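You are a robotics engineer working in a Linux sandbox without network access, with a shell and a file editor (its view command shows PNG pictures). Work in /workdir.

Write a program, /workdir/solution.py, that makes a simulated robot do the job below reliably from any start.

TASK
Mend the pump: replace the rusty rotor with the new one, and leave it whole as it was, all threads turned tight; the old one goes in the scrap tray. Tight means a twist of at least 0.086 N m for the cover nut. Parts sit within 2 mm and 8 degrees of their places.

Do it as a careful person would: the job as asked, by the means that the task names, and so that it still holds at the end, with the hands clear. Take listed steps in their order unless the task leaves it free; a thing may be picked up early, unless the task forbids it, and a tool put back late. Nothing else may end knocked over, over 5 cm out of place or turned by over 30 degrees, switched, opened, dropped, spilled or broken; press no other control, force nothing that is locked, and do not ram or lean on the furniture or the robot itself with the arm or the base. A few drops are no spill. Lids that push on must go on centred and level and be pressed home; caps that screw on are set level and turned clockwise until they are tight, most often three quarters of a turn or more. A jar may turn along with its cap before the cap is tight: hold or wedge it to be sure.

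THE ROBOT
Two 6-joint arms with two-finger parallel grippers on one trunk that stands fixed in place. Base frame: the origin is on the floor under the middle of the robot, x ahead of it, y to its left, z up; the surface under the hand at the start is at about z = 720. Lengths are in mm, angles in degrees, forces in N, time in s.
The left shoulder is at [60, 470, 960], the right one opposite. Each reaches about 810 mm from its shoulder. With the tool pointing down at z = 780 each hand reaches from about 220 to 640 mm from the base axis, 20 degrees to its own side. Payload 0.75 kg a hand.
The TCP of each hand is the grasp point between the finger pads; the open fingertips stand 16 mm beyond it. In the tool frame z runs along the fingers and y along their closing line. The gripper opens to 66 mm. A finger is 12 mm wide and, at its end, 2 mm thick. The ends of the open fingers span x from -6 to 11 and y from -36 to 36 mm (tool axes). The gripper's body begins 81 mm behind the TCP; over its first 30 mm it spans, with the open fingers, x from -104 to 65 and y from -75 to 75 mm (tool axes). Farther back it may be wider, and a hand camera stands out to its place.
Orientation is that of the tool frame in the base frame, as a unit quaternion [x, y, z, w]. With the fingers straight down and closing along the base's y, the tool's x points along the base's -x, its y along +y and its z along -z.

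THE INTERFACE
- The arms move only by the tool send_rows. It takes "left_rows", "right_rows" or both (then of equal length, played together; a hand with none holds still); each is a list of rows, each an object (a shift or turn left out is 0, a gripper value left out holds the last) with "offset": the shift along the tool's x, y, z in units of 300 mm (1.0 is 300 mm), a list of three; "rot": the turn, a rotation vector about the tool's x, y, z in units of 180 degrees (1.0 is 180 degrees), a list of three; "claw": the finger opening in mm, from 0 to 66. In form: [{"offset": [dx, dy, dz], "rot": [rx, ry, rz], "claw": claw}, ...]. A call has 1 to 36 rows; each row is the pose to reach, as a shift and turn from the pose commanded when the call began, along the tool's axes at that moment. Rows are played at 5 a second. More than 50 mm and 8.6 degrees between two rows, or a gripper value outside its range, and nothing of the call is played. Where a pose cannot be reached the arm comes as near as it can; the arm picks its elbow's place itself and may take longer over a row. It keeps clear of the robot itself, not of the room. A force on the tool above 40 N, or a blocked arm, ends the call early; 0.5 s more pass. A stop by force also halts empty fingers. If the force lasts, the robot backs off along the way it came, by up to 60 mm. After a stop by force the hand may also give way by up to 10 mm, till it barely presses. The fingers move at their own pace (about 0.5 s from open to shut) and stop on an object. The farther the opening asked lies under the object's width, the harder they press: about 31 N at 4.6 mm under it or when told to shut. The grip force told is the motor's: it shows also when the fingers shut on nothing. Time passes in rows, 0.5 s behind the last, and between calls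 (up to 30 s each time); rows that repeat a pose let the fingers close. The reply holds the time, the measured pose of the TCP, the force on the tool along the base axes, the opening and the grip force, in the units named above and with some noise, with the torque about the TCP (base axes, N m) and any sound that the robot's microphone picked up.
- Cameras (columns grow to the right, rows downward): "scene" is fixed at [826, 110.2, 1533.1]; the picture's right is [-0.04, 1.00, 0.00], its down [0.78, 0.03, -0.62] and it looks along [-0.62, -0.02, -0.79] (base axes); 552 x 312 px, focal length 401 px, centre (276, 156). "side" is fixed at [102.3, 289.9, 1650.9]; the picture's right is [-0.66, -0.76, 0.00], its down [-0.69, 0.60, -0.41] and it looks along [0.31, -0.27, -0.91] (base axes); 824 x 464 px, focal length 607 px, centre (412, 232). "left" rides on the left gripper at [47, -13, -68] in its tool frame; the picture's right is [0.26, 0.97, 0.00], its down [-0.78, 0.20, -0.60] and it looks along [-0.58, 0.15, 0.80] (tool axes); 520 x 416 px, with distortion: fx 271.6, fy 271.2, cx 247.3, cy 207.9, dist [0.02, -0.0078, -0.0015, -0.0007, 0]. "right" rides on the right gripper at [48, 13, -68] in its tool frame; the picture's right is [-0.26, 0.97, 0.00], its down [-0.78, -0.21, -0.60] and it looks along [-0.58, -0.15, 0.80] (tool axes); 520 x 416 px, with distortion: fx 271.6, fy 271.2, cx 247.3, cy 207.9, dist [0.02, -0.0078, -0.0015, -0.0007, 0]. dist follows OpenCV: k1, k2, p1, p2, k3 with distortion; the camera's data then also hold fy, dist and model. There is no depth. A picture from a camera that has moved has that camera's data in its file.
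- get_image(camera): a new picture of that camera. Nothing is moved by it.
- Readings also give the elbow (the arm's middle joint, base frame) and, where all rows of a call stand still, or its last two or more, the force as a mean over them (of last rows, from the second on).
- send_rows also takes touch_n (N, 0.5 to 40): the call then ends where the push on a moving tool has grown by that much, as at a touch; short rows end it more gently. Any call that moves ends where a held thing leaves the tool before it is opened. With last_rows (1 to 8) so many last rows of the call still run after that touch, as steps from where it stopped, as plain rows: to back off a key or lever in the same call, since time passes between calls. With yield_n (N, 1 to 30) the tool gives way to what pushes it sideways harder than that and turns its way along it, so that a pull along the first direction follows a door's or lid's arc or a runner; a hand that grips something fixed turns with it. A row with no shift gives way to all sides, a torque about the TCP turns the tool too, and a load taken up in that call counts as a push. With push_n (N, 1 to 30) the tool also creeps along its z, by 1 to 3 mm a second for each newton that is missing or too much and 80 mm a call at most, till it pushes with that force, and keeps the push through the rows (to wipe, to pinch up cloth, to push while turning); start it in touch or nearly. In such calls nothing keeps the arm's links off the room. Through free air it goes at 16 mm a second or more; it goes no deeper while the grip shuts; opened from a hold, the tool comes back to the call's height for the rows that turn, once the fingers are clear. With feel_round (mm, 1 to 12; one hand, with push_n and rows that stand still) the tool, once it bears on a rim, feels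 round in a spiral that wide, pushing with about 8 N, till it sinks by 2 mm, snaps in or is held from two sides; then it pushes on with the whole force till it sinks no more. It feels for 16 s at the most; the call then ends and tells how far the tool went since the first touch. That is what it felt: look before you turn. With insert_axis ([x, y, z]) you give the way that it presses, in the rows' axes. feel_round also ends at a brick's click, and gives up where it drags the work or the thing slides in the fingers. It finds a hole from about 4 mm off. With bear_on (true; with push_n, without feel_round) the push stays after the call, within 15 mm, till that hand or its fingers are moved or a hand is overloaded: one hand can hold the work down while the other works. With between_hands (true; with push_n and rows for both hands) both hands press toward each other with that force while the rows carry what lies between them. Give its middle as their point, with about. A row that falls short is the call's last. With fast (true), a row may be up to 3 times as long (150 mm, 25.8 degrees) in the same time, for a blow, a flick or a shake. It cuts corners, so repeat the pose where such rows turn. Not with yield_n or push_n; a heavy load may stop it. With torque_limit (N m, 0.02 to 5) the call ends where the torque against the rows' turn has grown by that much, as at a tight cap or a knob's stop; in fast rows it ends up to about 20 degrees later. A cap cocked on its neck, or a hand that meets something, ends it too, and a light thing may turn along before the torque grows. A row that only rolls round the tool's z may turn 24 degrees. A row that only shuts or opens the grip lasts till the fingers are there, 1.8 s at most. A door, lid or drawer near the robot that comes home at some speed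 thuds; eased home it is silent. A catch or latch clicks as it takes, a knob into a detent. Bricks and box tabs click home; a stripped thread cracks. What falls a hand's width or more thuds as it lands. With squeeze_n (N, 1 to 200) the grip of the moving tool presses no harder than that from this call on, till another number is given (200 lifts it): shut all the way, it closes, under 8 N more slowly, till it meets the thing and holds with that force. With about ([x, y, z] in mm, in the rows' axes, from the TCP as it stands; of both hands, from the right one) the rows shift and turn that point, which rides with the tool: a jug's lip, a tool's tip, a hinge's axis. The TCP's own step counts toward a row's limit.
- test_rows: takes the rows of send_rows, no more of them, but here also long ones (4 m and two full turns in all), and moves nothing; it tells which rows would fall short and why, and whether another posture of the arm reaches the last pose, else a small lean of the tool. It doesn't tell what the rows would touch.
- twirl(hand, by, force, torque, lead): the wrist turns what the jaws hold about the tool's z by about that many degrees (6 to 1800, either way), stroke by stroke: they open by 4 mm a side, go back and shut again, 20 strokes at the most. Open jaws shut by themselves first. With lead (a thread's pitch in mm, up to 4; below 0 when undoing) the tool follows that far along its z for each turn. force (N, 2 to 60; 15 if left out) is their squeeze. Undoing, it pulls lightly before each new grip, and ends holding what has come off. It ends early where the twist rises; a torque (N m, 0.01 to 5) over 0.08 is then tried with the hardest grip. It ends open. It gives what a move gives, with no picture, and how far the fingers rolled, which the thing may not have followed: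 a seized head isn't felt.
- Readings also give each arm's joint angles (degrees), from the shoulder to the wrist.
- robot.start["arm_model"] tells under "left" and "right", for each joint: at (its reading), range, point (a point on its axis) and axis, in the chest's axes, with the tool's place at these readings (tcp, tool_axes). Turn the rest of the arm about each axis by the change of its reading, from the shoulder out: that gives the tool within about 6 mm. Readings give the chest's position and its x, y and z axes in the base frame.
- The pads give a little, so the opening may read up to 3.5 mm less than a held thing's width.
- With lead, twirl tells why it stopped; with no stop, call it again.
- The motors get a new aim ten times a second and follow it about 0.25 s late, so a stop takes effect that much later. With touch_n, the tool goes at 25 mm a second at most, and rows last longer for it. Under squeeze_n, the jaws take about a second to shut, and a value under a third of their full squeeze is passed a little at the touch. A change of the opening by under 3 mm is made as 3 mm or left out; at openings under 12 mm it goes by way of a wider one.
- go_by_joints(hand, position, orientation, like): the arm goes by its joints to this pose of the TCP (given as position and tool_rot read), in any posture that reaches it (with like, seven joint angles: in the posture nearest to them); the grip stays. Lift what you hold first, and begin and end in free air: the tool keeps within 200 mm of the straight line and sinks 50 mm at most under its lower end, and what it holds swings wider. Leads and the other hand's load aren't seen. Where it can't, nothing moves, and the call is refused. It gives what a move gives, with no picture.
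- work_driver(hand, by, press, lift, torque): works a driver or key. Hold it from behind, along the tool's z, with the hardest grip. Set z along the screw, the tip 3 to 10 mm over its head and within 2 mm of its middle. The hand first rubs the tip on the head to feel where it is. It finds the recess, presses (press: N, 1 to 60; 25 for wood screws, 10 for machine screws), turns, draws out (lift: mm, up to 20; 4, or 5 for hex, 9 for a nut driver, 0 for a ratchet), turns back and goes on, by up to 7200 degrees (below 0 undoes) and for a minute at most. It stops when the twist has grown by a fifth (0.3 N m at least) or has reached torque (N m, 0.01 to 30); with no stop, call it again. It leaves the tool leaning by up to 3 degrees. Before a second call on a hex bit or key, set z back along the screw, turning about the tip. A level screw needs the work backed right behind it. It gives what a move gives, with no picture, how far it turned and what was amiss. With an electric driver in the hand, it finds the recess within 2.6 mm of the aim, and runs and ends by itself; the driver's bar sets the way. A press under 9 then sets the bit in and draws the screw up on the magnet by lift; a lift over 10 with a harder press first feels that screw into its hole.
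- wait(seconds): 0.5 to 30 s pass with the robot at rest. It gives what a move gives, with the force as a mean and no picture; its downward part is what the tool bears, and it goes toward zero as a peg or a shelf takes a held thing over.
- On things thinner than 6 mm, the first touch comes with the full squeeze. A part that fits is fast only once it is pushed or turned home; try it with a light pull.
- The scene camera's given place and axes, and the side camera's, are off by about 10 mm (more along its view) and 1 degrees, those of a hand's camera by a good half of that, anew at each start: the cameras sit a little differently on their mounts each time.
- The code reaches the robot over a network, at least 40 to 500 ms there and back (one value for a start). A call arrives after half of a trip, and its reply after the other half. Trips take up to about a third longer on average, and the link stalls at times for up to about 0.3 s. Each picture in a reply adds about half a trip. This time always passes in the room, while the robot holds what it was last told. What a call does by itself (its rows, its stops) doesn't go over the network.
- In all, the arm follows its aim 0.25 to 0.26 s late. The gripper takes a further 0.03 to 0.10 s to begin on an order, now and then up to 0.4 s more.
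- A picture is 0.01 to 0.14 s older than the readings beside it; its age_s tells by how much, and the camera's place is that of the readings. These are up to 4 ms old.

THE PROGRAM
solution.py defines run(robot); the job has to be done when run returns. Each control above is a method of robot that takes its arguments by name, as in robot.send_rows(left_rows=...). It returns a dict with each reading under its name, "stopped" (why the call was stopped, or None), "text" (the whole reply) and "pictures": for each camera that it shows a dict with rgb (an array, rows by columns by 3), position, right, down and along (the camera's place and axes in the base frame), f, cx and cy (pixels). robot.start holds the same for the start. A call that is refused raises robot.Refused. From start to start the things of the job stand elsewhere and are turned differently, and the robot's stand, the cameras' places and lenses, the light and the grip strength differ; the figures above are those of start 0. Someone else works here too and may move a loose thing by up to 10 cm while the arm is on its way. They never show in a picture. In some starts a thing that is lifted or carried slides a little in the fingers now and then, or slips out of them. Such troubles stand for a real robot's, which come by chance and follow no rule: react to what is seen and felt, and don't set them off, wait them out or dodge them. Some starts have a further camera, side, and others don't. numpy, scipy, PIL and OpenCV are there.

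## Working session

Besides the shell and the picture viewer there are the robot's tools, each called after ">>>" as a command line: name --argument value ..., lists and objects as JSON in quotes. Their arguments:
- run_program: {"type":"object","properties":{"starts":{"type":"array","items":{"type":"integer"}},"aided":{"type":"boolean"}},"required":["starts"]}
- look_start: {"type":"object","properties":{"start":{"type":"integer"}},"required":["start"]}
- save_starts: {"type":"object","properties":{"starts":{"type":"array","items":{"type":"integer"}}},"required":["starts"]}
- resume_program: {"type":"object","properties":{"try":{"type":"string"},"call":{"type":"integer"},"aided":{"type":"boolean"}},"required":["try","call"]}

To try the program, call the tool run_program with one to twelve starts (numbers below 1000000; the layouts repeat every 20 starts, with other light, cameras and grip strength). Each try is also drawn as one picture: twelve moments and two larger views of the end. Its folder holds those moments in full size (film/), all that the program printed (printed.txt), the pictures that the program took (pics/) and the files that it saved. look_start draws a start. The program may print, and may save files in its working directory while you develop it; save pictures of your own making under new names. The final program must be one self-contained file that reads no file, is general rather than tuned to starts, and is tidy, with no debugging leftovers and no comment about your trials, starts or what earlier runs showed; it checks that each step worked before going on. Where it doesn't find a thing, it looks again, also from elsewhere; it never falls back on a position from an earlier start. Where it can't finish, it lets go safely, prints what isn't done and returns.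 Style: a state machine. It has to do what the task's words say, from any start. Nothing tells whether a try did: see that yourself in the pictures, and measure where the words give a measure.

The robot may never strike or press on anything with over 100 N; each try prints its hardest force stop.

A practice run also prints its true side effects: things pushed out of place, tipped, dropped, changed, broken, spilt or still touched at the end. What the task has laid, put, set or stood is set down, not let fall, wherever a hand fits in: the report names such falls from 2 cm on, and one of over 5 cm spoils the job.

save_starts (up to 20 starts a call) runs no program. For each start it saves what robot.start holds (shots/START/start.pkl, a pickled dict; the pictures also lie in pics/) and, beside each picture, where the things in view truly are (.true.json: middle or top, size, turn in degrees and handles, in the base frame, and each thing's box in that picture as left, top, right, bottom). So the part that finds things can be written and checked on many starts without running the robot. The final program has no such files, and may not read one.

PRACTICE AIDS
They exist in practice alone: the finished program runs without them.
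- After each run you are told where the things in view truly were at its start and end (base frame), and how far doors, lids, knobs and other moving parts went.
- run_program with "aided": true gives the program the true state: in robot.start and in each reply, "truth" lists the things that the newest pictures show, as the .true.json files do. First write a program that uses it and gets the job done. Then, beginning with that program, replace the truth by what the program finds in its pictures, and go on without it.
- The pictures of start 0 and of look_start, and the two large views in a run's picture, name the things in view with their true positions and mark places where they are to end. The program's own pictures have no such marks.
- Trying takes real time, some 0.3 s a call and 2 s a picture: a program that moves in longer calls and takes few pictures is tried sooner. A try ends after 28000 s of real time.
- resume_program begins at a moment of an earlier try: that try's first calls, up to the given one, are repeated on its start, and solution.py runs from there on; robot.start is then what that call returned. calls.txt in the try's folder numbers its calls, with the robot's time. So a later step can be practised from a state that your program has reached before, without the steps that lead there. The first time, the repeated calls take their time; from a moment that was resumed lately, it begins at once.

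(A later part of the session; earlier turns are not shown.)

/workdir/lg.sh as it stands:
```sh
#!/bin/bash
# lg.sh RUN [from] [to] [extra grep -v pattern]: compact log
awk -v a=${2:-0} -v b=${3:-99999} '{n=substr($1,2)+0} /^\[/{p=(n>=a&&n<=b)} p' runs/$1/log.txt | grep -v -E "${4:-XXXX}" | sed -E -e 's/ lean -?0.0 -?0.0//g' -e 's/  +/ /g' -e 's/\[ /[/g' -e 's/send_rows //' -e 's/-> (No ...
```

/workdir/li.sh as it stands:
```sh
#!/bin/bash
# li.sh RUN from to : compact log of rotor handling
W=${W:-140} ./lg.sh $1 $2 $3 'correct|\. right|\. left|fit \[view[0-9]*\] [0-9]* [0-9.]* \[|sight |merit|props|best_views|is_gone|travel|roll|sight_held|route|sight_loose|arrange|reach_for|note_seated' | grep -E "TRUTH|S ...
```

```bash
cd /workdir && W=190 ./li.sh 057_start182 425 700 'grip |take |set_down|touch_down|find |easiest' | head -110
```

```text
[425 0s] === STATE fit_new_rotor
[430 744s] TRUTH outer rotor ring [0. 3. 47.] y-91.0 t0; rotor [-42. -233. 31.] y35.0 t0; pump cover [60. -141. 12.] y46.0 t0; cover nut [-92. 95. 5.] y-30.0 t0; cover nut [-83. -104. 5.] y5
[441 761s] grip right new rotor <2.2 0.6 51.6 yaw 15 v> -> None
[443 764s] TRUTH rotor [-43. -232. 47.] y35.0 t1
[443 764s] take right new rotor <2.2 0.6 51.6 yaw 15 v> -> None
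[448 774s] TRUTH rotor [-6. 0. 83.] y179.0 t30
[450 778s] TRUTH rotor [-4. 0. 81.] y178.0 t38
[451 781s] line_up right <0.0 0.0 44.0 yaw 179> -> None
[454 784s] lower right <-2.8 -0.3 78.0 yaw -167 lean -0.3 0.8 v> at <-3.0 -0.6 115.4 yaw -167 lean -0.3 0.1 v> press 0.59
[455 784s] TRUTH rotor [-10. -2. 83.] y-179.0 t29
[456 788s] wiggle right 1.00 2.50 at <-0.6 -1.1 113.6 yaw -168 lean -0.6 -0.1 v> press 0.66
[458 790s] lower right <-2.8 -0.3 78.0 yaw -167 lean -0.3 0.8 v> at <-1.2 -0.6 113.7 yaw -167 lean -0.8 -0.0 v> press 1.08
[459 790s] TRUTH rotor [-9. -2. 83.] y179.0 t31
[460 794s] wiggle right 1.60 4.00 at <-2.1 0.1 113.9 yaw -167 lean -0.6 0.2 v> press 0.71
[462 796s] lower right <-2.8 -0.3 78.0 yaw -167 lean -0.3 0.8 v> at <-1.9 -0.9 113.6 yaw -167 lean -0.7 0.5 v> press 1.17
[463 796s] TRUTH rotor [-9. -2. 83.] y-179.0 t31
[464 801s] wiggle right 2.20 5.50 at <-3.2 -1.8 112.6 yaw -167 lean -0.5 0.7 v> press 1.21
[467 804s] lower right <-2.8 -0.3 78.0 yaw -167 lean -0.3 0.8 v> at <0.1 0.5 109.9 yaw -167 lean -0.9 0.4 v> press 0.85
[468 804s] TRUTH rotor [-7. -2. 82.] y-178.0 t36
[469 808s] wiggle right 1.60 4.00 at <-1.7 -1.4 110.7 yaw -168 lean -0.1 1.0 v> press 0.72
[471 810s] lower right <-2.8 -0.3 78.0 yaw -167 lean -0.3 0.8 v> at <-1.7 -0.7 110.7 yaw -167 lean -0.6 1.0 v> press 1.08
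[472 810s] TRUTH rotor [-9. -2. 83.] y-176.0 t33
[473 814s] wiggle right 2.80 7.00 at <-3.4 -0.1 108.3 yaw -167 lean -0.4 0.9 v> press 1.15
[476 818s] lower right <-2.8 -0.3 78.0 yaw -167 lean -0.3 0.8 v> at <0.5 -0.6 105.5 yaw -167 lean -0.5 0.5 v> press 1.49
[477 818s] TRUTH outer rotor ring [0. 3. 47.] y-90.0 t0; rotor [-6. -2. 82.] y-178.0 t38
[477 818s] insert right <0.0 0.0 30.0 yaw 179> 14 2.50 2.50 TROUBLE the new rotor doesn't go into its place
[477 818s] fit_new_rotor TROUBLE the new rotor doesn't go into its place
[477 818s] === STATE recover
[485 832s] lift right 45 28 at <0.9 -1.1 152.3 yaw -167 lean -1.0 -0.3 v> press -3.31
[485 832s] === STATE check
[487 833s] TRUTH rotor [-10. -2. 139.] y-178.0 t39
[489 836s] TRUTH rotor [-4. 7. 139.] y92.0 t38
[491 838s] TRUTH rotor [4. 1. 138.] y3.0 t38
[493 840s] TRUTH rotor [-1. -5. 136.] y-88.0 t36
[493 840s] === STATE clear_away
[493 840s] easiest right [[<-102.0 3.0 0.0 yaw 0> 4.97] [<-120.0 -33.0 0.0 yaw 0> 5.13] [<-120.0 39.0 0.0 yaw 0> 5.43] [<-84.0 -51.0 0.0 yaw 0> 5.65] [<-21.0 -123.0 0.0 yaw 0> 5.70] [<96.0 5
[497 848s] TRUTH rotor [-18. -107. 56.] y48.0 t35
[499 850s] TRUTH rotor [-19. -108. 31.] y48.0 t35
[503 856s] lower right <-19.3 -111.8 22.0 yaw 60 lean 0.8 -0.3 v> across=3 at <-19.5 -112.0 51.5 yaw 60 lean 1.0 -0.4 v> press 0.61
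[504 856s] TRUTH rotor [-17. -106. 28.] y47.0 t39
[504 856s] touch_down right <-21.0 -114.0 0.0 yaw 45> -> None
[508 862s] TRUTH rotor [-13. -142. 13.] y-24.0 t101
[508 862s] set_down right <-21.0 -114.0 0.0 yaw 45> TROUBLE the new rotor didn't stay as it was set down
[508 862s] clear_away TROUBLE the new rotor didn't stay as it was set down
[508 862s] === STATE recover
[510 866s] === STATE check
[519 877s] find new rotor [view513 view515 view517 view519] -> True
[527 904s] find new rotor [view521 view523 view525 view527] 25 -> True
[527 904s] === STATE fit_new_rotor
[538 934s] grip right new rotor <-7.1 7.1 37.7 yaw 135 lean 44.1 -44.1> -> None
[540 936s] TRUTH rotor [-15. -145. 26.] y-21.0 t100
[540 936s] take right new rotor <-7.1 7.1 37.7 yaw 135 lean 44.1 -44.1> -> None
[545 948s] TRUTH rotor [-85. 33. 43.] y169.0 t101
[547 950s] TRUTH rotor [-87. 32. 19.] y176.0 t99
[547 950s] move right <-90.8 40.1 25.0 yaw -82 lean -30.8 -5.2 v> 2 TROUBLE the right hand can't reach that far
[547 950s] touch_down right <-84.0 -0.2 18.4 yaw 11 lean -0.0 -79.0 v> TROUBLE the right hand can't reach that far
[547 950s] set_down right <-84.0 -0.2 18.4 yaw 11 lean -0.0 -79.0 v> TROUBLE the right hand can't reach that far
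[547 950s] fit_new_rotor TROUBLE the right hand can't reach that far
[547 950s] === STATE recover
[555 964s] lift right 45 28 at <-91.8 39.6 74.3 yaw -87 lean -14.9 -2.6 v> press -2.91
[555 964s] === STATE check
[558 969s] TRUTH rotor [0. -6. 157.] y-177.0 t100
[560 971s] TRUTH rotor [6. 3. 154.] y-86.0 t99
[562 973s] TRUTH rotor [-3. 9. 151.] y6.0 t97
[564 975s] TRUTH rotor [-10. -1. 151.] y94.0 t98
[564 975s] === STATE clear_away
[564 975s] easiest right [[<-120.0 -51.0 0.0 yaw 0> 5.36] [<-120.0 39.0 0.0 yaw 0> 5.43] [<96.0 57.0 0.0 yaw 0> 5.73] [<-93.0 165.0 0.0 yaw 0> 5.78] [<-138.0 3.0 0.0 yaw 0> 5.86] [<87.0 -51.
[564 975s] clear_away TROUBLE there is no room for the new rotor
[564 975s] === STATE recover
[571 988s] lift right 45 28 at <-1.1 1.0 209.5 yaw -168 lean -0.2 -1.6 v> press -3.18
[571 988s] === STATE check
[573 990s] TRUTH rotor [-9. -3. 157.] y95.0 t98
[575 992s] TRUTH rotor [-3. 6. 153.] y7.0 t97
[577 994s] TRUTH rotor [7. 1. 151.] y-83.0 t96
[579 996s] TRUTH rotor [0. -9. 147.] y-175.0 t98
[579 996s] === STATE clear_away
[579 996s] easiest right [[<-120.0 -51.0 0.0 yaw 0> 5.36] [<-120.0 39.0 0.0 yaw 0> 5.43] [<-21.0 -123.0 0.0 yaw 0> 5.70] [<96.0 57.0 0.0 yaw 0> 5.73] [<-93.0 165.0 0.0 yaw 0> 5.78] [<-138.0 
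[579 996s] clear_away TROUBLE there is no room for the new rotor
[579 996s] === STATE recover
[585 1007s] lift right 45 28 at <-1.1 -0.9 209.1 yaw -77 lean -0.1 -0.8 v> press -3.56
[585 1007s] === STATE check
[587 1009s] TRUTH rotor [1. -8. 157.] y-175.0 t98
[589 1011s] TRUTH rotor [6. 0. 148.] y-84.0 t96
[591 1013s] TRUTH rotor [-3. 6. 149.] y6.0 t96
[593 1015s] TRUTH rotor [-9. -4. 147.] y97.0 t95
[593 1015s] === STATE clear_away
[593 1015s] easiest right [[<-120.0 -51.0 0.0 yaw 0> 5.36] [<-120.0 39.0 0.0 yaw 0> 5.43] [<-21.0 -123.0 0.0 yaw 0> 5.70] [<96.0 57.0 0.0 yaw 0> 5.73] [<-93.0 165.0 0.0 yaw 0> 5.78] [<-138.0
[593 1015s] clear_away TROUBLE there is no room for the new rotor
[593 1015s] === STATE recover
[599 1026s] lift right 45 28 at <0.1 -0.8 203.7 yaw -168 lean -0.1 -0.5 v> press -4.06
[599 1026s] === STATE check
[601 1028s] TRUTH rotor [-8. -3. 157.] y98.0 t94
[603 1030s] TRUTH rotor [-3. 6. 151.] y10.0 t93
[605 1032s] TRUTH rotor [7. 0. 149.] y-80.0 t93
[607 1034s] TRUTH rotor [1. -9. 151.] y-171.0 t94
[607 1034s] === STATE clear_away
[607 1034s] easiest right [[<-120.0 -51.0 0.0 yaw 0> 5.36] [<-120.0 39.0 0.0 yaw 0> 5.43] [<-21.0 -123.0 0.0 yaw 0> 5.70] [<96.0 57.0 0.0 yaw 0> 5.73] [<-93.0 165.0 0.0 yaw 0> 5.78] [<-138.0
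[607 1034s] clear_away TROUBLE there is no room for the new rotor
[607 1034s] === STATE recover
[613 1045s] lift right 45 28 at <0.9 -0.8 205.5 yaw -77 lean -0.3 -1.1 v> press -3.43
[613 1045s] === STATE check
[615 1047s] TRUTH rotor [1. -9. 156.] y-171.0 t94
[617 1049s] TRUTH rotor [7. 0. 152.] y-81.0 t93
[619 1051s] TRUTH rotor [-4. 6. 150.] y13.0 t90
[621 1053s] TRUTH rotor [-10. -3. 148.] y101.0 t91
[621 1053s] === STATE clear_away
[621 1053s] easiest right [[<-120.0 -51.0 0.0 yaw 0> 5.36] [<-120.0 39.0 0.0 yaw 0> 5.43] [<-21.0 -123.0 0.0 yaw 0> 5.70] [<96.0 57.0 0.0 yaw 0> 5.73] [<-93.0 165.0 0.0 yaw 0> 5.78] [<-138.0
[621 1053s] clear_away TROUBLE there is no room for the new rotor
[621 1053s] === STATE recover
[628 1066s] lift right 45 28 at <-0.7 -0.0 207.9 yaw -168 lean -0.4 -1.2 v> press -3.29
```

View /workdir/runs/057_start182/film.png

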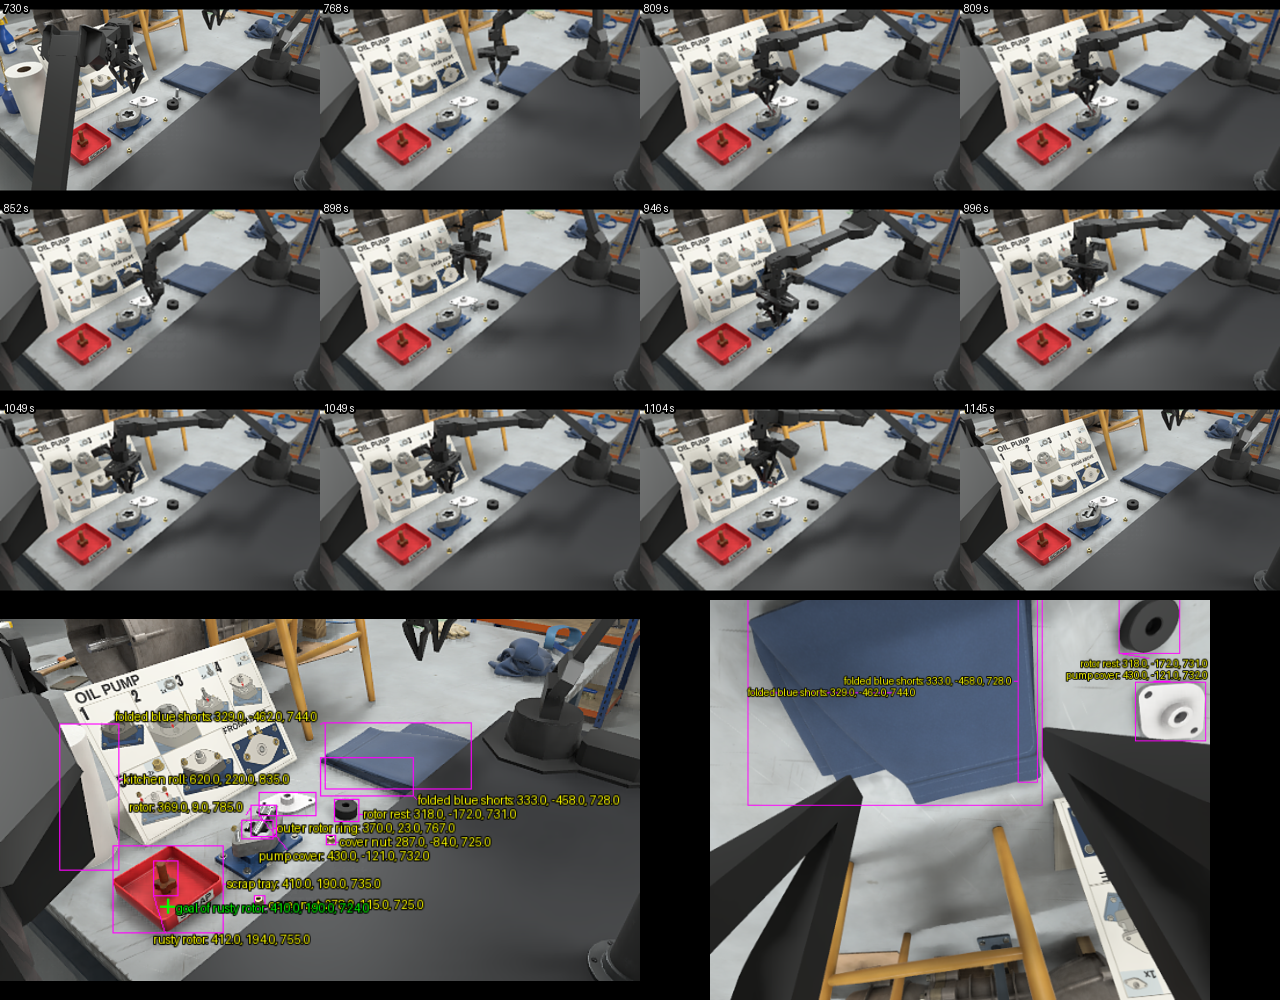

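```bash
cd /workdir; for r in 057_start182 056_start182 053_start182; do echo "## $r"; W=210 ./lg.sh $r 438 451 'fit \[view|correct' | grep -v "TRUTH outer" | head -42; done
```

```text
## 057_start182
[438 757s] . right [325.7, -205.7, 769.5] F [3.0, 3.3, -3.3] T [0.06, -0.11, 0.01] w 27.00 0.10
[439 759s] . right [325.6, -207.3, 769.9] F [-0.6, 0.8, -3.2] T [0.08, -0.13, 0.03] w 27.00 0.10
[440 760s] . right [328.2, -205.8, 772.1] F [-0.1, -0.3, -3.5] T [-0.15, 0.07, 0.02] w 27.00 0.00
[440 760s] settle right <-40.5 -230.4 51.5 yaw 50 v> 0.80 1.40 at <-40.3 -230.4 51.8 yaw 50 lean 0.4 -0.1 v> press -2.38
[441 761s] . right [329.1, -205.6, 772.6] F [-0.4, 0.9, 0.1] T [-0.12, 0.07, -0.01] w 13.30 23.00
[441 761s] grip right new rotor <2.2 0.6 51.6 yaw 15 v> -> None
[442 764s] . right [327.9, -205.7, 788.4] F [0.2, 0.5, -4.2] T [0.07, -0.11, 0.06] w 13.30 22.70
[442 764s] move right <-39.4 -230.2 72.2 yaw 50 lean 0.5 -0.3 v> 3 at <-40.9 -230.0 68.1 yaw 50 lean 1.1 -0.1 v> press -2.63
[443 764s] TRUTH rotor [-43. -232. 47.] y35.0 t1
[443 764s] sight new rotor [view443] [0.70 0.30 2.50 0.50 4 1.50] [12 8 5 3 2 2] array(3, 3) [<-43.5 -232.4 15.8 yaw 35 lean 0.6 0.1> <-43.5 -232.4 8.8 yaw 35 lean 0.6 0.1> <-43.5 -232.4 1.8 yaw 35 lean 0.6 0.1
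[443 764s] sight_held right -> view443
[443 764s] take right new rotor <2.2 0.6 51.6 yaw 15 v> -> None
[444 766s] . right [327.3, -207.1, 854.4] F [-1.4, 0.0, -5.0] T [0.13, -0.1, -0.03] w 13.30 23.10
[444 766s] move right <-40.9 -230.0 138.2 yaw 50 lean 1.1 -0.1 v> 12 None at <-42.2 -230.5 134.3 yaw 50 lean 1.6 0.0 v> press -2.44
[445 768s] . right [328.3, -206.9, 855.5] F [-0.4, -1.0, -4.9] T [0.04, -0.07, 0.0] w 13.30 23.40
[445 768s] roll right 88.11 at <-41.2 -230.3 135.3 yaw 138 lean 1.5 0.1 v> press -2.42
[446 773s] . right [363.5, 25.3, 853.4] F [-6.4, -11.0, -2.4] T [0.15, -0.06, 0.02] w 13.30 23.00
[446 773s] move right <-2.8 -0.3 138.2 yaw -167 lean -0.3 0.8 v> 12 None at <-3.9 0.0 132.5 yaw -167 lean 0.2 1.1 v> press -0.85
[447 774s] . right [369.0, 27.3, 837.3] F [8.8, 10.0, 10.7] T [-0.02, 0.1, -0.01] w 13.30 22.90
[447 774s] move right <-2.8 -0.3 114.0 yaw -167 lean -0.3 0.8 v> 12 None at <1.7 1.9 116.3 yaw -167 lean -0.9 0.2 v> press -0.36
[447 774s] travel right <-2.8 -0.3 114.0 yaw -167 lean -0.3 0.8 v> -> None
[448 774s] TRUTH rotor [-6. 0. 83.] y179.0 t30
[448 774s] sight new rotor [view448] [0.70 0.30 2.50 0.50 4 1.50] [12 8 5 3 2 2] array(3, 3) [<5.1 2.7 64.5 yaw 179 lean -0.6 -0.6> <5.1 2.7 57.5 yaw 179 lean -0.6 -0.6> <5.1 2.7 50.5 yaw 179 lean -0.6 -0.6> <5
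[448 774s] sight_held right -> view448
[449 778s] . right [374.1, 27.8, 832.4] F [8.6, 5.4, 11.9] T [0.2, -0.08, -0.06] w 13.30 22.60
[449 778s] move right <-2.8 -0.3 102.0 yaw -167 lean -0.3 0.8 v> 2 at <7.0 2.3 111.4 yaw -168 lean -1.8 -0.8 v> press 0.56
[450 778s] TRUTH rotor [-4. 0. 81.] y178.0 t38
[450 778s] sight new rotor [view450] [0.70 0.30 2.50 0.50 4 1.50] [12 8 5 3 2 2] array(3, 3) [<11.3 3.8 59.7 yaw 178 lean -1.5 -1.6> <11.3 3.8 52.7 yaw 178 lean -1.5 -1.6> <11.3 3.8 45.7 yaw 178 lean -1.5 -1.6>
[450 778s] sight_held right -> view450
[451 781s] . right [372.9, 26.6, 831.8] F [12.6, 9.4, 15.7] T [0.29, -0.09, -0.11] w 13.30 23.10
[451 781s] settle right <-2.8 -0.3 98.5 yaw -167 lean -0.3 0.8 v> 0.50 2 -> False at <5.9 1.0 111.0 yaw -168 lean -1.5 -0.5 v> press 1.31
[451 781s] line_up right <0.0 0.0 44.0 yaw 179> -> None
## 056_start182
[438 758s] . right [326.7, -205.2, 769.9] F [1.8, 2.6, -1.9] T [-0.09, 0.05, 0.02] w 27.00 0.10
[439 759s] . right [327.4, -205.8, 770.2] F [3.1, 3.2, -3.2] T [0.06, -0.06, 0.02] w 27.00 0.10
[440 760s] . right [327.7, -206.6, 770.6] F [2.5, 2.7, -3.4] T [0.1, -0.11, 0.0] w 27.00 0.00
[441 761s] . right [327.9, -205.3, 772.6] F [3.2, 3.4, -2.3] T [-0.06, 0.07, 0.0] w 27.00 0.00
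[441 761s] settle right <-40.6 -230.2 51.5 yaw 49 v> 0.80 1.40 at <-40.6 -229.7 52.3 yaw 49 lean 0.4 -0.5 v> press -2.38
[442 762s] . right [328.1, -205.7, 772.8] F [2.1, 1.7, 0.0] T [0.08, -0.04, -0.03] w 13.30 22.50
[442 762s] grip right new rotor <2.2 0.6 51.6 yaw 15 v> -> None
[443 764s] . right [326.7, -206.4, 788.0] F [-0.8, -0.5, -5.7] T [0.09, -0.1, 0.02] w 13.30 22.90
[443 764s] move right <-40.4 -230.2 72.5 yaw 49 lean 0.3 -0.4 v> 3 at <-42.0 -230.5 67.8 yaw 49 lean 1.2 0.0 v> press -2.80
[444 764s] TRUTH rotor [-44. -233. 46.] y35.0 t1
[444 764s] sight new rotor [view444] [0.70 0.30 2.50 0.50 4 1.50] [12 8 5 3 2 2] array(3, 3) [<-44.5 -232.7 15.3 yaw 35 lean 0.8 0.4> <-44.5 -232.7 8.3 yaw 35 lean 0.8 0.4> <-44.5 -232.7 1.3 yaw 35 lean 0.8 0.4
[444 764s] sight_held right -> view444
[444 764s] take right new rotor <2.2 0.6 51.6 yaw 15 v> -> None
[445 767s] . right [326.3, -208.0, 852.7] F [0.0, -0.7, -4.0] T [0.11, -0.1, -0.02] w 13.30 22.60
[445 767s] move right <-42.0 -230.5 138.7 yaw 49 lean 1.2 0.0 v> 12 None at <-43.1 -231.2 132.6 yaw 49 lean 1.7 0.3 v> press -2.72
[446 769s] . right [326.2, -206.8, 855.4] F [0.4, 0.5, -4.7] T [0.11, -0.13, 0.01] w 13.30 23.10
[446 769s] roll right 88.93 at <-43.2 -230.0 135.3 yaw 138 lean 1.7 0.2 v> press -2.47
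[447 774s] . right [365.7, 24.6, 853.3] F [-5.9, -11.5, -1.2] T [0.1, -0.11, 0.04] w 13.30 23.10
[447 774s] move right <-2.3 -0.6 138.7 yaw -167 lean 0.2 0.6 v> 12 None at <-1.7 -0.5 132.6 yaw -167 lean 0.9 1.0 v> press -1.32
[448 775s] . right [364.9, 24.5, 835.5] F [6.5, 10.2, -2.2] T [-0.08, 0.1, -0.02] w 13.30 22.80
[448 775s] move right <-2.3 -0.6 114.5 yaw -167 lean 0.2 0.6 v> 12 None at <-2.4 -0.6 114.7 yaw -167 lean 0.6 0.7 v> press -2.82
[448 775s] travel right <-2.3 -0.6 114.5 yaw -167 lean 0.2 0.6 v> -> None
[449 775s] TRUTH rotor [0. 0. 94.] y179.0 t1
[449 775s] sight new rotor [view449] [0.70 0.30 2.50 0.50 4 1.50] [12 8 5 3 2 2] array(3, 3) [<-0.4 -0.0 62.1 yaw 179 lean 0.4 0.1> <-0.4 -0.0 55.1 yaw 179 lean 0.4 0.1> <-0.4 -0.0 48.1 yaw 179 lean 0.4 0.1> <-
[449 775s] sight_held right -> view449
[450 778s] . right [363.2, 24.4, 819.1] F [1.6, 2.5, -0.2] T [-0.11, 0.08, 0.0] w 13.30 23.20
[450 778s] move right <-1.7 -0.7 103.0 yaw -167 lean 1.0 0.4 v> 2 at <-4.1 -0.7 98.4 yaw -167 lean 1.3 0.9 v> press -0.53
[451 778s] TRUTH rotor [-2. -1. 78.] y179.0 t1
[451 778s] sight new rotor [view451] [0.70 0.30 2.50 0.50 4 1.50] [12 8 5 3 2 2] array(3, 3) [<-2.6 -0.5 45.6 yaw 179 lean 0.2 0.5> <-2.6 -0.5 38.6 yaw 179 lean 0.2 0.5> <-2.6 -0.5 31.6 yaw 179 lean 0.2 0.5> <-
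[451 778s] sight_held right -> view451
## 053_start182
[438 758s] . right [326.5, -205.1, 769.5] F [3.4, 3.7, -2.4] T [-0.11, 0.1, 0.04] w 27.00 0.00
[439 759s] . right [326.8, -205.8, 769.9] F [2.6, 1.4, -3.6] T [0.07, -0.1, 0.01] w 27.00 0.10
[440 760s] . right [327.3, -206.9, 771.2] F [3.0, 2.6, -4.3] T [0.06, -0.11, 0.02] w 27.00 0.10
[441 762s] . right [327.9, -206.8, 771.8] F [3.6, 2.6, -2.2] T [-0.03, 0.08, -0.01] w 27.00 0.10
[442 762s] . right [327.1, -205.7, 772.2] F [2.9, 1.9, -3.1] T [-0.11, 0.09, 0.01] w 27.00 0.00
[442 762s] settle right <-40.4 -230.2 51.5 yaw 50 v> 0.80 1.40 at <-41.2 -230.1 51.8 yaw 50 lean 0.3 0.0 v> press -2.47
[443 764s] . right [327.1, -204.5, 772.4] F [1.9, 1.8, 0.0] T [-0.1, 0.06, 0.01] w 13.30 23.00
[443 764s] grip right new rotor <2.2 0.6 51.6 yaw 15 v> -> None
[444 766s] . right [325.3, -206.1, 786.4] F [0.1, -0.3, -3.8] T [0.03, -0.09, 0.02] w 13.30 22.80
[444 766s] move right <-41.1 -228.9 72.1 yaw 50 lean 0.3 -0.4 v> 3 at <-43.2 -230.1 66.1 yaw 50 lean 1.0 -0.1 v> press -2.80
[445 766s] TRUTH rotor [-45. -232. 45.] y36.0 t0
[445 766s] sight new rotor [view445] [0.70 0.30 2.50 0.50 4 1.50] [12 8 5 3 2 2] array(3, 3) [<-45.7 -232.5 14.0 yaw 35 lean 0.7 0.3> <-45.7 -232.5 7.0 yaw 35 lean 0.7 0.3> <-45.7 -232.5 0.0 yaw 35 lean 0.7 0.3
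[445 766s] sight_held right -> view445
[445 766s] take right new rotor <2.2 0.6 51.6 yaw 15 v> -> None
[446 769s] . right [324.1, -207.9, 854.2] F [-0.3, -0.1, -6.4] T [0.14, -0.09, -0.01] w 13.30 23.40
[446 769s] move right <-43.2 -230.1 139.1 yaw 50 lean 1.0 -0.1 v> 12 None at <-45.1 -231.0 134.0 yaw 50 lean 1.5 0.2 v> press -2.48
[447 771s] . right [325.3, -206.8, 856.7] F [0.2, -0.4, -4.4] T [0.06, -0.07, -0.03] w 13.30 23.20
[447 771s] roll right 89.42 at <-44.0 -230.0 136.6 yaw 139 lean 1.5 0.2 v> press -2.41
[448 776s] . right [367.1, 22.6, 853.9] F [-5.5, -11.3, -1.3] T [0.11, -0.1, -0.03] w 13.30 23.40
[448 776s] move right <-0.9 -0.5 139.1 yaw -167 lean 1.3 0.5 v> 12 None at <-0.2 -2.4 133.3 yaw -167 lean 1.8 0.7 v> press -0.32
[449 777s] . right [366.4, 24.4, 830.1] F [1.2, 2.3, 0.3] T [-0.08, 0.09, -0.03] w 13.30 22.70
[449 777s] move right <-0.9 -0.5 114.9 yaw -167 lean 1.3 0.5 v> 12 None at <-0.8 -0.6 109.5 yaw -167 lean 1.8 0.8 v> press -0.91
[449 777s] travel right <-0.9 -0.5 114.9 yaw -167 lean 1.3 0.5 v> -> None
[450 777s] TRUTH rotor [1. -1. 89.] y179.0 t2
[450 777s] sight new rotor [view450] [0.70 0.30 2.50 0.50 4 1.50] [12 8 5 3 2 2] array(3, 3) [<-0.3 -0.6 56.6 yaw 179 lean 0.5 0.3> <-0.3 -0.6 49.6 yaw 179 lean 0.5 0.3> <-0.3 -0.6 42.6 yaw 179 lean 0.5 0.3> <-
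[450 777s] sight_held right -> view450
[451 780s] . right [365.9, 24.2, 818.7] F [7.5, 11.6, -2.0] T [-0.11, 0.09, 0.01] w 13.30 22.80
[451 780s] move right <-0.9 -0.6 102.8 yaw -167 lean 1.2 0.3 v> 2 at <-1.2 -1.1 98.1 yaw -168 lean 1.6 0.5 v> press -3.04
```

```bash
cd /workdir && cat t74.py; echo ------; cat t75.py; echo ------; cat off.py; echo -----; cat dev.py
```

```text
"""in-hand sightings of rotors/cover against the truth: all fits from all guesses are saved"""
exec(open("off.py").read())
import re,glob,sys,os
def unfmt(s):
    m=re.match(r'<(\S+) (\S+) (\S+) yaw (\S+) lean (\S+) ([^ >]+)( v)?>',s); x,y,z,yaw,a,b=map(float,m.groups()[:6]); v=bool(m[7])
    Z=np.sin(np.radians([a,b])); Z=np.r_[Z,np.sqrt(max(1-Z@Z,1e-6))]*(-1 if v else 1); h=np.radians(yaw+180*v)
    X=np.array([np.cos(h),np.sin(h),0]); X[2]=-(X@Z)/Z[2]; X=unit(X)
    return pose([x,y,z],np.c_[X,np.cross(Z,X),Z])
TN={'new rotor':'rotor','rusty rotor':'rusty rotor','cover':'pump cover'}
PAD=pose([2.3,0,10.6])
for run in sys.argv[1:]:
    out=[]; R=recs(run); L=open(f'runs/{run}/log.txt').read().split('\n'); truth={}
    states=sorted(int(f.split('_')[-1][:-4]) for f in glob.glob(f'runs/{run}/state_*.pkl')); cur=None
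    for i,l in enumerate(L):
        for nm,c,y,t in re.findall(r'(?:TRUTH|;) (pump cover|rotor|rusty rotor) \[([^\]]*)\] y(\S+) t(\d+)',l): truth[nm]=(np.array(c.split(),float),float(y),int(t))
        m=re.search(r'sight Job (new rotor|rusty rotor) \[view(\d+)\] \[0.70.*array\(3, 3\) \[(<[^>]*>)',l)
        if not m or 'sight_held' not in L[i+1]: continue
        n=int(m[2]); st=max([s for s in states if s<=n] or [states[0]])
        if st!=cur: job=state(run,st); cur=st
        part=job.new if m[1]=='new rotor' else job.old; arm=job.arms['left' in L[i+1]]
        v=load(R[n]); tool=v.camera@inverse(arm._lens(arm.calibration)); prior=unfmt(m[3]); part.pose=prior; grip=inverse(tool)@prior
        G=[(('slide',s),raised(prior,-s)) for s in np.arange(0,np.clip(part.overhang(tool)-3,1,25),7)]+[(('up',4),raised(prior,4))]
        for a in (-8,8,-16,16,-25,25):
            sw=tool@PAD@pose(rotation=turn_y(a))@inverse(PAD)@grip
            G+=[(('yaw',a),turned(prior,a)),(('swing',a),sw),(('swingup',a),raised(sw,4))]
        others=job.scenery(part); F=[]
        for tag,g in G:
            for steps in [FAR]+[NARROW]*part.shiny:
                f=_fp([v],part.solids+[s.at(inverse(g),True) for s in others],g,IN_HAND,steps,tool[:3,:3])
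                cam=inverse(f.pose)@v.camera; E=list(visible_edges(v,part.solids+[s.at(inverse(g),True) for s in others],cam))
                px=np.vstack([v.project(p,cam) for _,p,_,_ in E]+[np.zeros((0,2))]); ve=len(np.unique(px//5,axis=0))
                F.append((tag,f.hits,f.score,f.extent,apply(f.pose,part.centre),tilt_of(f.pose),ve,norm(difference(f.pose,prior)[3:]),f.visible))
        out.append(dict(run=run,n=n,name=m[1],truth=truth.get(TN[m[1]]),prior=(apply(prior,part.centre),tilt_of(prior)),fits=F,after_lower=any(' lower ' in x for x in L[i-8:i])))
    pickle.dump(out,open(f'/tmp/held_{run}.pkl','wb')); print(run,len(out),flush=True)
------
import pickle,glob,numpy as np
S=[s for f in sorted(glob.glob('/tmp/held_*.pkl')) for s in pickle.load(open(f,'rb'))]
S=[s for s in S if s['truth'] is not None]
def err(s,c,t): return np.linalg.norm(c-s['truth'][0]),abs(t-s['truth'][2])
def pick(s,kinds,key):
    f=max((f for f in s['fits'] if f[0][0] in kinds),key=key)
    return (f[4],f[5],f) if f[2]>0.4 else (*s['prior'],f)
old=('slide','yaw'); allk=('slide','yaw','swing','swingup','up')
sw=lambda f:f[0][0] in('swing','swingup')
V={'v12':(old,lambda f:f[1]*f[2]),
'ext*s pen':(allk,lambda f:f[3]*f[2]*(0.8 if sw(f) else 1)),
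'e2/ve':(allk,lambda f:f[3]**2/max(f[6],40)),
'e2/ve pen':(allk,lambda f:f[3]**2/max(f[6],40)*(0.85 if sw(f) else 1)),
'e-ve/3':(allk,lambda f:f[3]-f[6]/3),
'e^2*s':(allk,lambda f:f[3]**2*f[2]),
'e^1.5*s ang':(allk,lambda f:f[3]**1.5*f[2]*(1-f[7]/100)),
'e^2*s ang':(allk,lambda f:f[3]**2*f[2]*(1-f[7]/60))}
good=[s for s in S if err(s,*s['prior'])[0]<6 or s['run']!='055_start182']
print(len(S),len(good))
for k,(kinds,key) in V.items():
    E=np.array([err(s,*pick(s,kinds,key)[:2]) for s in good]); print(f'{k:14s}',np.percentile(E[:,0],[50,90,97]).round(2),np.percentile(E[:,1],[50,90,97]).round(2),'bad',((E[:,0]>3.5)|(E[:,1]>5)).sum())
for s in good:
    P=[pick(s,*v) for v in V.values()]; E=[err(s,*p[:2]) for p in P]
    if any(e[0]>3.5 or e[1]>5 for e in E): print(s['run'][-12:],s['n'],s['name'][:3],'t',s['truth'][2],'prior %.0f/%.0f'%err(s,*s['prior']),' | '.join('%2.0f/%2.0f'%e for e,p in zip(E,P)))
------
"""offline access to checkpoints: from off import *; job=state(RUN,N)"""
import io,os
exec(open('solution.py').read())
class _R:
    start={}; Refused=RuntimeError
_D.f=open('/tmp/off.log','w'); _D.robot=_Proxy(_R())
def state(run,n):
    job,_D.origin=_Up(open(f'runs/{run}/state_{n}.pkl','rb')).load()
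    job.__dict__.setdefault('obstacles', [Solid(circle(62,(252,201)), 0, 235)]); fresh=make_parts(); fresh=[*fresh[1:],*fresh[0]]
    for a,b in zip(job.parts,fresh): a.__dict__.update({k:v for k,v in b.__dict__.items() if k not in("pose","lost","seated","tight")})
    job.tray.__dict__.update({k:v for k,v in Thing("scrap tray",TRAY,180,bulk=TRAY_BULK).__dict__.items() if k not in("pose","lost")}); _tu(job.table,[],job.scenery()); return job
import pickle
def _draw(s): pass
def recs(run): return {r['n']:r for r in pickle.load(open(f'runs/{run}/views.pkl','rb'))}
def load(r):
    v=View(dict(r['pic'],rgb=cv2.imdecode(r['png'],1))); v.n=r['n']; _D.views.clear()
    for k in('camera','tool','lens'):
        if k in r: setattr(v,k,r[k])
    v.maps['free']=np.unpackbits(r['free']).reshape(v.maps['free'].shape).astype(np.float32); return v
-----

# ================= development wrapper =================
import pickle as _pk, base64 as _b64, time as _time, traceback as _tb, re as _re
np.set_printoptions(precision=2, suppress=True, linewidth=220)
class _D: quiet = False; n = 0; f = None; views = []; t = 0; truth = None; depth = 0; fits = []; known = {}
def log(*a):
    print(f"[{_D.n} {_D.t:.0f}s]" + " " * _D.depth, *[fmt(x) for x in a], file=_D.f, flush=True)
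def fmt(x):
    if isinstance(x, np.ndarray) and x.shape == (4, 4):
        z = x[:3, 2] * (1 if x[2, 2] > 0 else -1)
        return f"<{x[0,3]:.1f} {x[1,3]:.1f} {x[2,3]:.1f} yaw {yaw_of(x) if x[2,2]>0 else wrap(yaw_of(x)+180):.0f} lean {np.degrees(np.arcsin(z[0])):.1f} {np.degrees(np.arcsin(z[1])):.1f}{'' if x[2,2]>0 else ' v'}>"
    if isinstance(x, np.ndarray) and x.ndim > 1: return f"array{x.shape}"
    if isinstance(x, (float, np.floating)): return f"{x:.2f}"
    if isinstance(x, (list, tuple)): return "[" + " ".join(fmt(y) for y in x[:6]) + "]" if not (x and isinstance(x[0], Solid)) else "solids"
    if isinstance(x, View): return f"view{getattr(x,'n','')}"
    if hasattr(x, "name"): return x.name
    if isinstance(x, Fit): return f"Fit({x.hits} {x.score:.2f})"
    return str(x) if isinstance(x, (str, np.ndarray, int, bool, np.bool_, dict, type(None))) else type(x).__name__
class _Proxy:
    def __init__(s, robot): s.r = robot; s.start = robot.start; s.Refused = robot.Refused
    def __getattr__(s, name):
        f = getattr(s.r, name)
        def call(**k):
            try: r = f(**k)
            except s.Refused as e: log("REFUSED", name, str(e)); raise
            _D.n += 1; _D.t = r.get("t", _D.t)
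            if name == "get_image":
                r["pictures"][k["camera"]]["n"] = _D.n
                if r.get("truth"):
                    _D.truth = r["truth"]; o = _D.origin; _D.known.update({t['name']: t for t in r['truth']})
                    line = "; ".join(f"{t['name']} {np.array(t['centre'])-o} y{t['yaw']} t{t['tilt']}" for t in r["truth"] if t["name"] in ("rotor", "rusty rotor", "pump cover", "cover nut") or "ring" in t["name"] or "outer" in t["name"])
                    new = [p for p in line.split("; ") if p not in getattr(_D, "last", "")]
                    if new: log("   TRUTH", "; ".join(new))
                    _D.last = line
            else:
                h = k.get("hand") or ("left" if "left_rows" in k else "right")
                ex = [l for l in r["text"].split("\n") if not l.startswith(("t:", "left_", "right_", "chest", "left joints", "right joints", "stops so far"))]
                if h + "_position" in r: log("   .", name, h, {a: b for a, b in k.items() if not a.endswith("rows") and a not in ("hand", "position", "orientation", "like")} or "", str(r[h + "_position"]), "F", str(r[h + "_contact_force"]), "T", str(r[h + "_torque"]), "w", r[h + "_width"], r[h + "_grasp_force"])
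                if ex: log("   SAYS", " | ".join(ex))
            return r
        return call
def _trace(owner, name, extra=None):
    f = getattr(owner, name) if owner else globals()[name]
    def g(*a, **k):
        _D.depth += 1
        try: r = f(*a, **k)
        except Trouble as e: _D.depth -= 1; log(name, *a, "TROUBLE", str(e)); raise
        except Exception as e: _D.depth -= 1; log(name, "CRASH", _tb.format_exc()); raise
        _D.depth -= 1
        log(name, *a, *[f"{p}={fmt(q)}" for p, q in k.items()], "->", r if not isinstance(r, str) or len(r) < 60 else "", *(extra(*a) if extra else [])); return r
    g.__name__ = name
    if owner: setattr(owner, name, g)
    else: globals()[name] = g
_vi = View.__init__
def _view_init(s, picture):
    _vi(s, picture); s.n = picture.get("n", 0); s.rec = dict(n=s.n, pic={k: v for k, v in picture.items() if k != "rgb"}, png=cv2.imencode(".png", picture["rgb"])[1], d=s.__dict__); _D.views.append(s.rec)
    for old in _D.views[:-12]: _pack(old)
def _pack(rec):
    if "d" in rec:
        d = rec.pop("d"); rec.update({k: d[k] for k in ("camera", "tool", "lens", "opening") if k in d}); rec["free"] = np.packbits(d["maps"]["free"] > 0.5)
View.__init__ = _view_init
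_fi = Fit.__init__
def _fit_init(s, shots, prior, cov, reaches, guess=None):
    _fi(s, shots, prior, cov, reaches, guess)
    if len(prior) > 6: log("   fit", [v for v, _, _ in shots], s.hits, s.score, "" if len(prior) < 15 or len(shots) > 1 else difference(shots[0][2](s.values) @ pose([0, 0, 95]), shots[0][2](prior) @ pose([0, 0, 95])))
    if not _D.quiet: _draw(s)
def _draw(s):
    for view, camera_of, X, px, nn in s.matches: view.rec.setdefault("fits", []).append((view.project(X, camera_of(s.values)).astype(np.float32), px.astype(np.float32), s.score))
Fit.__init__ = _fit_init
for _n in ("move", "correct", "settle", "lower", "relax", "roll", "lift", "wiggle"):
    if hasattr(Arm, _n): _trace(Arm, _n, lambda s, *a: ["at", s.tool, "press", s.pressing()])
_pl = Arm._play
_D.moves = []
def _play(s, changes, opening=None, **o):
    before = s.joints.copy(); r = _pl(s, changes, opening, **o)
    _D.moves.append(dict(n=_D.n, arm=s.name, before=before, q=s.joints.copy(), cmd=s._backward(s.command), known=s.command_known, J=s._slopes(s.joints), F=s.reply[s.name + "_contact_force"], T=s.reply[s.name + "_torque"], held=s.held.name if s.held else None, w=s.opening, rows=len(changes)))
    return r
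Arm._play = _play
_fp = fit_pose
def fit_pose(views, solids, place, *a, **k):
    f = _fp(views, solids, place, *a, **k)
    if not _D.quiet: log("   posefit", views, f.hits, f.score, f.pose, f.values)
    return f
for _n in [n for n in list(globals()) if n.startswith("find_")]: _trace(None, _n)
for _c in (Mechanic, Job):
  for _n, _f in list(vars(_c).items()):
    if callable(_f) and not _n.startswith("_") and _n not in ("run", "step", "scenery", "room", "look", "check_grip", "wound_up", "in_tray", "strays", "work_left", "spots_for", "tray_spots", "best_fit", "guesses", "loose_parts", "closed"): _trace(_c, _n)
_trace(Room, "route"); _trace(Room, "push")
_bf = Mechanic.best_fit
def _best_fit(s, thing, views, guesses, *a, **k):
    _D.quiet = True; f = _bf(s, thing, views, guesses, *a, **k); _D.quiet = False
    if len(views) < 2 or f.score > 0.5: _draw(f)
    if len(views) < 2 or f.score > 0.5 or len(a) < 2: log("   posefit", views[-1:], f.hits, f.score, f.pose, thing.name, f.values)
    return f
Mechanic.best_fit = _best_fit
_tu = TableMap.update
def _update(s, views, solids):
    _tu(s, views, solids); f = s.votes[0] / (s.votes[1] + 1e-30); t = tops_of(solids)
    cv2.imwrite(f"map_{_D.n:04d}.png", np.dstack([np.minimum(t * 2.5 + 60 * (t > 0), 255), 200 * s.bare * (t == 0), 200 * f * ~s.bare + 40 * (s.votes[1] > 0)]).astype(np.uint8)[::-1, ::-1])
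TableMap.update = _update
class _Pk(_pk.Pickler):
    def persistent_id(s, o):
        if isinstance(o, _Proxy): return ("robot",)
        if isinstance(o, type) and o.__name__ in globals() and globals()[o.__name__] is o and o is not Rotation: return ("class", o.__name__)
        if isinstance(o, View): return ("view", {k: v for k, v in o.__dict__.items() if k not in ("maps", "rec")}, o.rec["pic"], o.rec["png"], np.packbits(o.maps["free"] > 0.5))
class _Up(_pk.Unpickler):
    def persistent_load(s, i):
        if i[0] == "robot": return _D.robot
        if i[0] == "class": return globals()[i[1]]
        v = View(dict(i[2], rgb=cv2.imdecode(i[3], 1))); v.__dict__.update(i[1]); v.maps["free"] = np.unpackbits(i[4]).reshape(v.maps["free"].shape).astype(np.float32); return v
def checkpoint(job, label):
    log("=== STATE", label)
    with open(f"state_{_D.n}.pkl", "wb") as f: _Pk(f).dump((job, _D.origin))
if hasattr(Job, "step"):
    _step = Job.step
    def _step2(s):
        checkpoint(s, fmt(s.state)); return _step(s)
    Job.step = _step2
def run(robot):
    import io
    _D.f = open("log.txt", "w"); _D.robot = proxy = _Proxy(robot); t0 = _time.time(); c0 = _time.process_time()
    _D.origin = next((np.array(t["centre"]) - [0, 0, 66] for t in robot.start.get("truth") or [] if t["name"] == "pump cover"), np.zeros(3))
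    _D.known.update({t['name']: t for t in robot.start.get('truth') or []})
    try:
        if _RESUME:
            _D.n = _RESUME[0]; job, _D.origin = _Up(io.BytesIO(_b64.b64decode(_RESUME[1]))).load()
            job.__dict__.setdefault('hemmed_in', None); job.__dict__.setdefault('obstacles', [Solid(circle(62,(252,201)), 0, 235)]); job.tray.__dict__.update({k: v for k, v in Thing('scrap tray', TRAY, 180, bulk=TRAY_BULK).__dict__.items() if k not in ('pose', 'lost')})
            fresh = make_parts(); fresh = [*fresh[1:], *fresh[0]]
            for a, b in zip(job.parts, fresh): a.__dict__.update({k: v for k, v in b.__dict__.items() if k not in ("pose", "lost", "seated", "tight") or k not in a.__dict__})
        else: job = Job(proxy)
        if "experiment" in globals(): experiment(job, proxy)
        else: job.run()
    except Exception: log("CRASH", _tb.format_exc()); print(_tb.format_exc()[-150:])
    finally:
        log("END real", _time.time() - t0, "cpu", _time.process_time() - c0)
        for rec in _D.views: _pack(rec)
        _pk.dump(_D.views, open("views.pkl", "wb")); _pk.dump(_D.moves, open("moves.pkl", "wb"))
```

```bash
cd /workdir && python show.py 057_start182 443 448 450 455 477 487 497 504 -n >/dev/null; sed -n 1,140p src/d_plan.py
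```

```text
# ---------------------------------------------------------------- the things and the room on the bench

CELL = 3.0
TABLE = grid(np.arange(-300, 330, CELL), np.arange(-420, 420, CELL), [0]).reshape(-1, int(840 / CELL), 3)
ROBOT_BODY = Solid(rectangle(127, 560), 0, 125, step=500)  # from under the middle between the shoulders


class Thing:
    """A loose thing: its shape, the poses in which it rests on a level surface, and where it is.

    It looks the same after a turn by period. Each fall is a tilt and a roll in which it may lie.
    It counts as found where at least least_score of its outline shows.
    """
    least_score, shiny = 0.5, False

    def __init__(self, name, solids, period, falls=(), bulk=None):
        self.name, self.solids, self.bulk, self.period = name, solids, bulk or solids, period
        self.pose, self.seat = pose(), None
        self.lost, self.hidden, self.seated = True, False, False
        self.corners = np.vstack([solid.corners for solid in solids])
        self.centre = (self.corners.min(0) + self.corners.max(0)) / 2
        self.radius = np.linalg.norm(self.corners - self.centre, axis=1).max()
        self.rests = [pose()] + [self.lying(tilt, roll) for tilt, roll in falls]

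    def lying(self, tilt, roll):
        rotation = turn_y(tilt) @ turn_z(roll)
        return pose(-np.r_[rotation[:2] @ self.centre, (self.corners @ rotation[2]).min()], rotation)

    def headings(self, rest):
        """A rest turned all round, finely enough for a search."""
        radius = np.linalg.norm(apply(rest, self.corners)[:, :2], axis=1).max()
        period = self.period if abs(rest[2, 2]) > 0.99 else 360
        count = int(np.ceil(period / max(300 / radius, 10)))
        return [pose(rotation=turn_z(period * k / count)) @ rest for k in range(count)]

    def tilted(self, tilts):
        """The thing tilted by each of some angles about its middle, coarsely in all ways."""
        return [pose(rotation=turn_z(way) @ turn_y(tilt) @ turn_z(roll)) @ pose(-self.centre)
                for tilt in tilts for way in np.arange(0, 359, 30 / max(np.sin(np.radians(tilt)), 0.01))
                for roll in range(0, self.period, 30)]

    def middle(self):
        return apply(self.pose, self.centre)

    def on_pump(self):
        x, y, z = apply(self.pose, self.corners).T
        return bool(np.any((np.abs(x) < 42) & (np.abs(y) < 64) & (z > 45)))


class Hold:
    """A way to hold a part, with the grasps that turn and tilt the tool about a point on it.

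    The point comes to lie at pad, given as the tool's x and z. The fingers come down opened by spare
    more than the width that they read on the part. Tilted, they keep higher up as rise tells, to
    clear the face below. Only grasps tilted by no more than lean serve in and out of the part's seat.
    """

    def __init__(self, point, pad, width, yaws, tilts, *, spare=14, rise=5, lean=0):
        self.point, self.width, self.opening = np.array(point, float), width, width + spare
        angles = grid(tilts, yaws, [0])[:, :2]
        self.straight = np.abs(angles[:, 0]) <= lean
        self.grasps = np.array([
            pose(self.point + rise * (np.abs(turn_y(tilt)[2]).sum() - 1) * UP, turn_z(yaw) @ turn_y(tilt) @ DOWN)
            @ pose([-pad[0], 0, -pad[1]]) for tilt, yaw in angles])


POKES = Hold((0, 0, 8), (2.8, 10.6), 0, range(0, 360, 15), range(-45, 46, 15)).grasps


class Part(Thing):
    """A part of the pump with its seat there, its holds from the best on, and those to turn it over by."""
    takes_fingers = False  # whether its bore is wide enough for the shut fingers

    def __init__(self, name, solids, period, falls, seat, holds, rim_holds=()):
        super().__init__(name, solids, period, falls)
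        self.pose, self.seat = seat, seat
        self.lost, self.seated, self.tight, self.dropped = False, True, False, False
        self.holds, self.hold, self.rim_holds = holds, holds[0], rim_holds

    def turn_from_seat(self):
        return wrap(yaw_of(inverse(self.seat) @ self.pose), self.period)

    def overturned(self):
        return bool(self.rim_holds) and tilt_of(self.pose) > 80

    def overhang(self, tool):
        """How far the part stands above the fingertips."""
        tips = np.vstack([finger.corners for finger in fingers(self.hold.width)])
        return apply(self.pose, self.corners)[:, 2].max() - apply(tool, tips)[:, 2].min()


def make_parts():
    """The two nuts, the cover, the rusty rotor and the new one."""
    round_about, slight, steep = range(0, 360, 15), range(-40, 41, 10), range(-120, 121, 10)
    by_flats = [Hold((0, 0, 9), (0.8, 10.6), 12.2, range(0, 360, 60), slight, spare=spare) for spare in (14, 6)]
    by_flange = [Hold((0, 0, 0.8), (2.6, 12.1), 16.2, range(0, 360, 10), range(60, 301, 10), spare=8, rise=0)]
    by_boss = [Hold((0, 0, 16), (2.3, 10.6), 27.3, round_about, slight, lean=20)]
    by_bore_and_edge = [Hold(21 * turn_z(way)[:, 0], pad, 31.3, (way + 90, way + 270), [tilt], spare=8, rise=0)
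                        for ways in ((0, 180), (28, 152, 208, 332))
                        for tilt, pad in ((220, (-0.2, 11.5)), (180, (2.55, 11.8)), (150, (4.6, 13))) for way in ways]
    by_shaft = [Hold((0, 0, height), (2.3, 10.6), 13.2, round_about, steep, spare=spare, lean=30)
                for height, spare in ((41, 14), (41, 6), (33, 6), (53, 6))]
    on_studs = [pose([*stud, COVER_TOP], turn_z(30)) for stud in STUDS[::-1]]
    nuts = [Part("nut", NUT, 60, [(102, 30), (93, 0), (180, 0)], seat, by_flats, by_flange) for seat in on_studs]
    cover = Part("cover", COVER, 180, [(180, 0)], pose(BODY_TOP * UP), by_boss, by_bore_and_edge)
    old = Part("rusty rotor", rotor("rust", "outline"), 90, [(101, 45)], pose(ROTOR_FOOT * UP), by_shaft)
    new = Part("new rotor", rotor("any", "all"), 90, [(101, 45)], pose(ROTOR_FOOT * UP), by_shaft)
    new.lost, new.seated, new.shiny = True, False, True
    cover.least_score, cover.takes_fingers = 0.65, True
    return nuts, cover, old, new


@functools.lru_cache(None)
def hand_points(opening):
    """Points on the fingers, the gripper's body, its camera and the wrist, in the tool frame."""
    rings = [finger.corners for length in (8, 16, 28, 40, 55) for finger in fingers(opening, length)]
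    plates = [(-22, 22, 76, -81), (-42, 65, 32, -81), (38, 72, 30, -58), (-104, -50, 24, -98)]
    plates += [(-112, -104, 24, z) for z in (-107, -116, -125, -134)]
    body = [grid(np.linspace(x0, x1, (x1 - x0) // 12 + 2), np.linspace(-y, y, y // 6 + 2), [z])
            for x0, x1, y, z in plates]
    wrist = grid([-104, -45, 0, 65], [-35, 0, 35], [-140]), grid([-45, 45], [-45, 45], [-200])
    return np.unique(np.vstack([*rings, *finger_bulk(opening)[2:], *body, *wrist]), axis=0)


def cells(points):
    """The indices of the table's cells under points."""
    index = np.round((points[..., :2] - TABLE[0, 0, :2]) / CELL).astype(int)
    return tuple(np.moveaxis(np.clip(index, 0, np.array(TABLE.shape[:2]) - 1), -1, 0))


def depth_within(mask):
    return cv2.distanceTransform(mask.astype(np.uint8), cv2.DIST_L2, 5) * CELL


def tops_of(solids):
    """How high the solids stand on each cell of the table."""
    tops = np.zeros(TABLE.shape[:2], np.float32)
    for solid in sorted(solids, key=lambda solid: solid.corners[:, 2].max()):
        outline = cv2.convexHull(np.array(cells(solid.corners)[::-1], np.int32).T)
        cv2.fillConvexPoly(tops, outline, float(solid.corners[:, 2].max()))
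```

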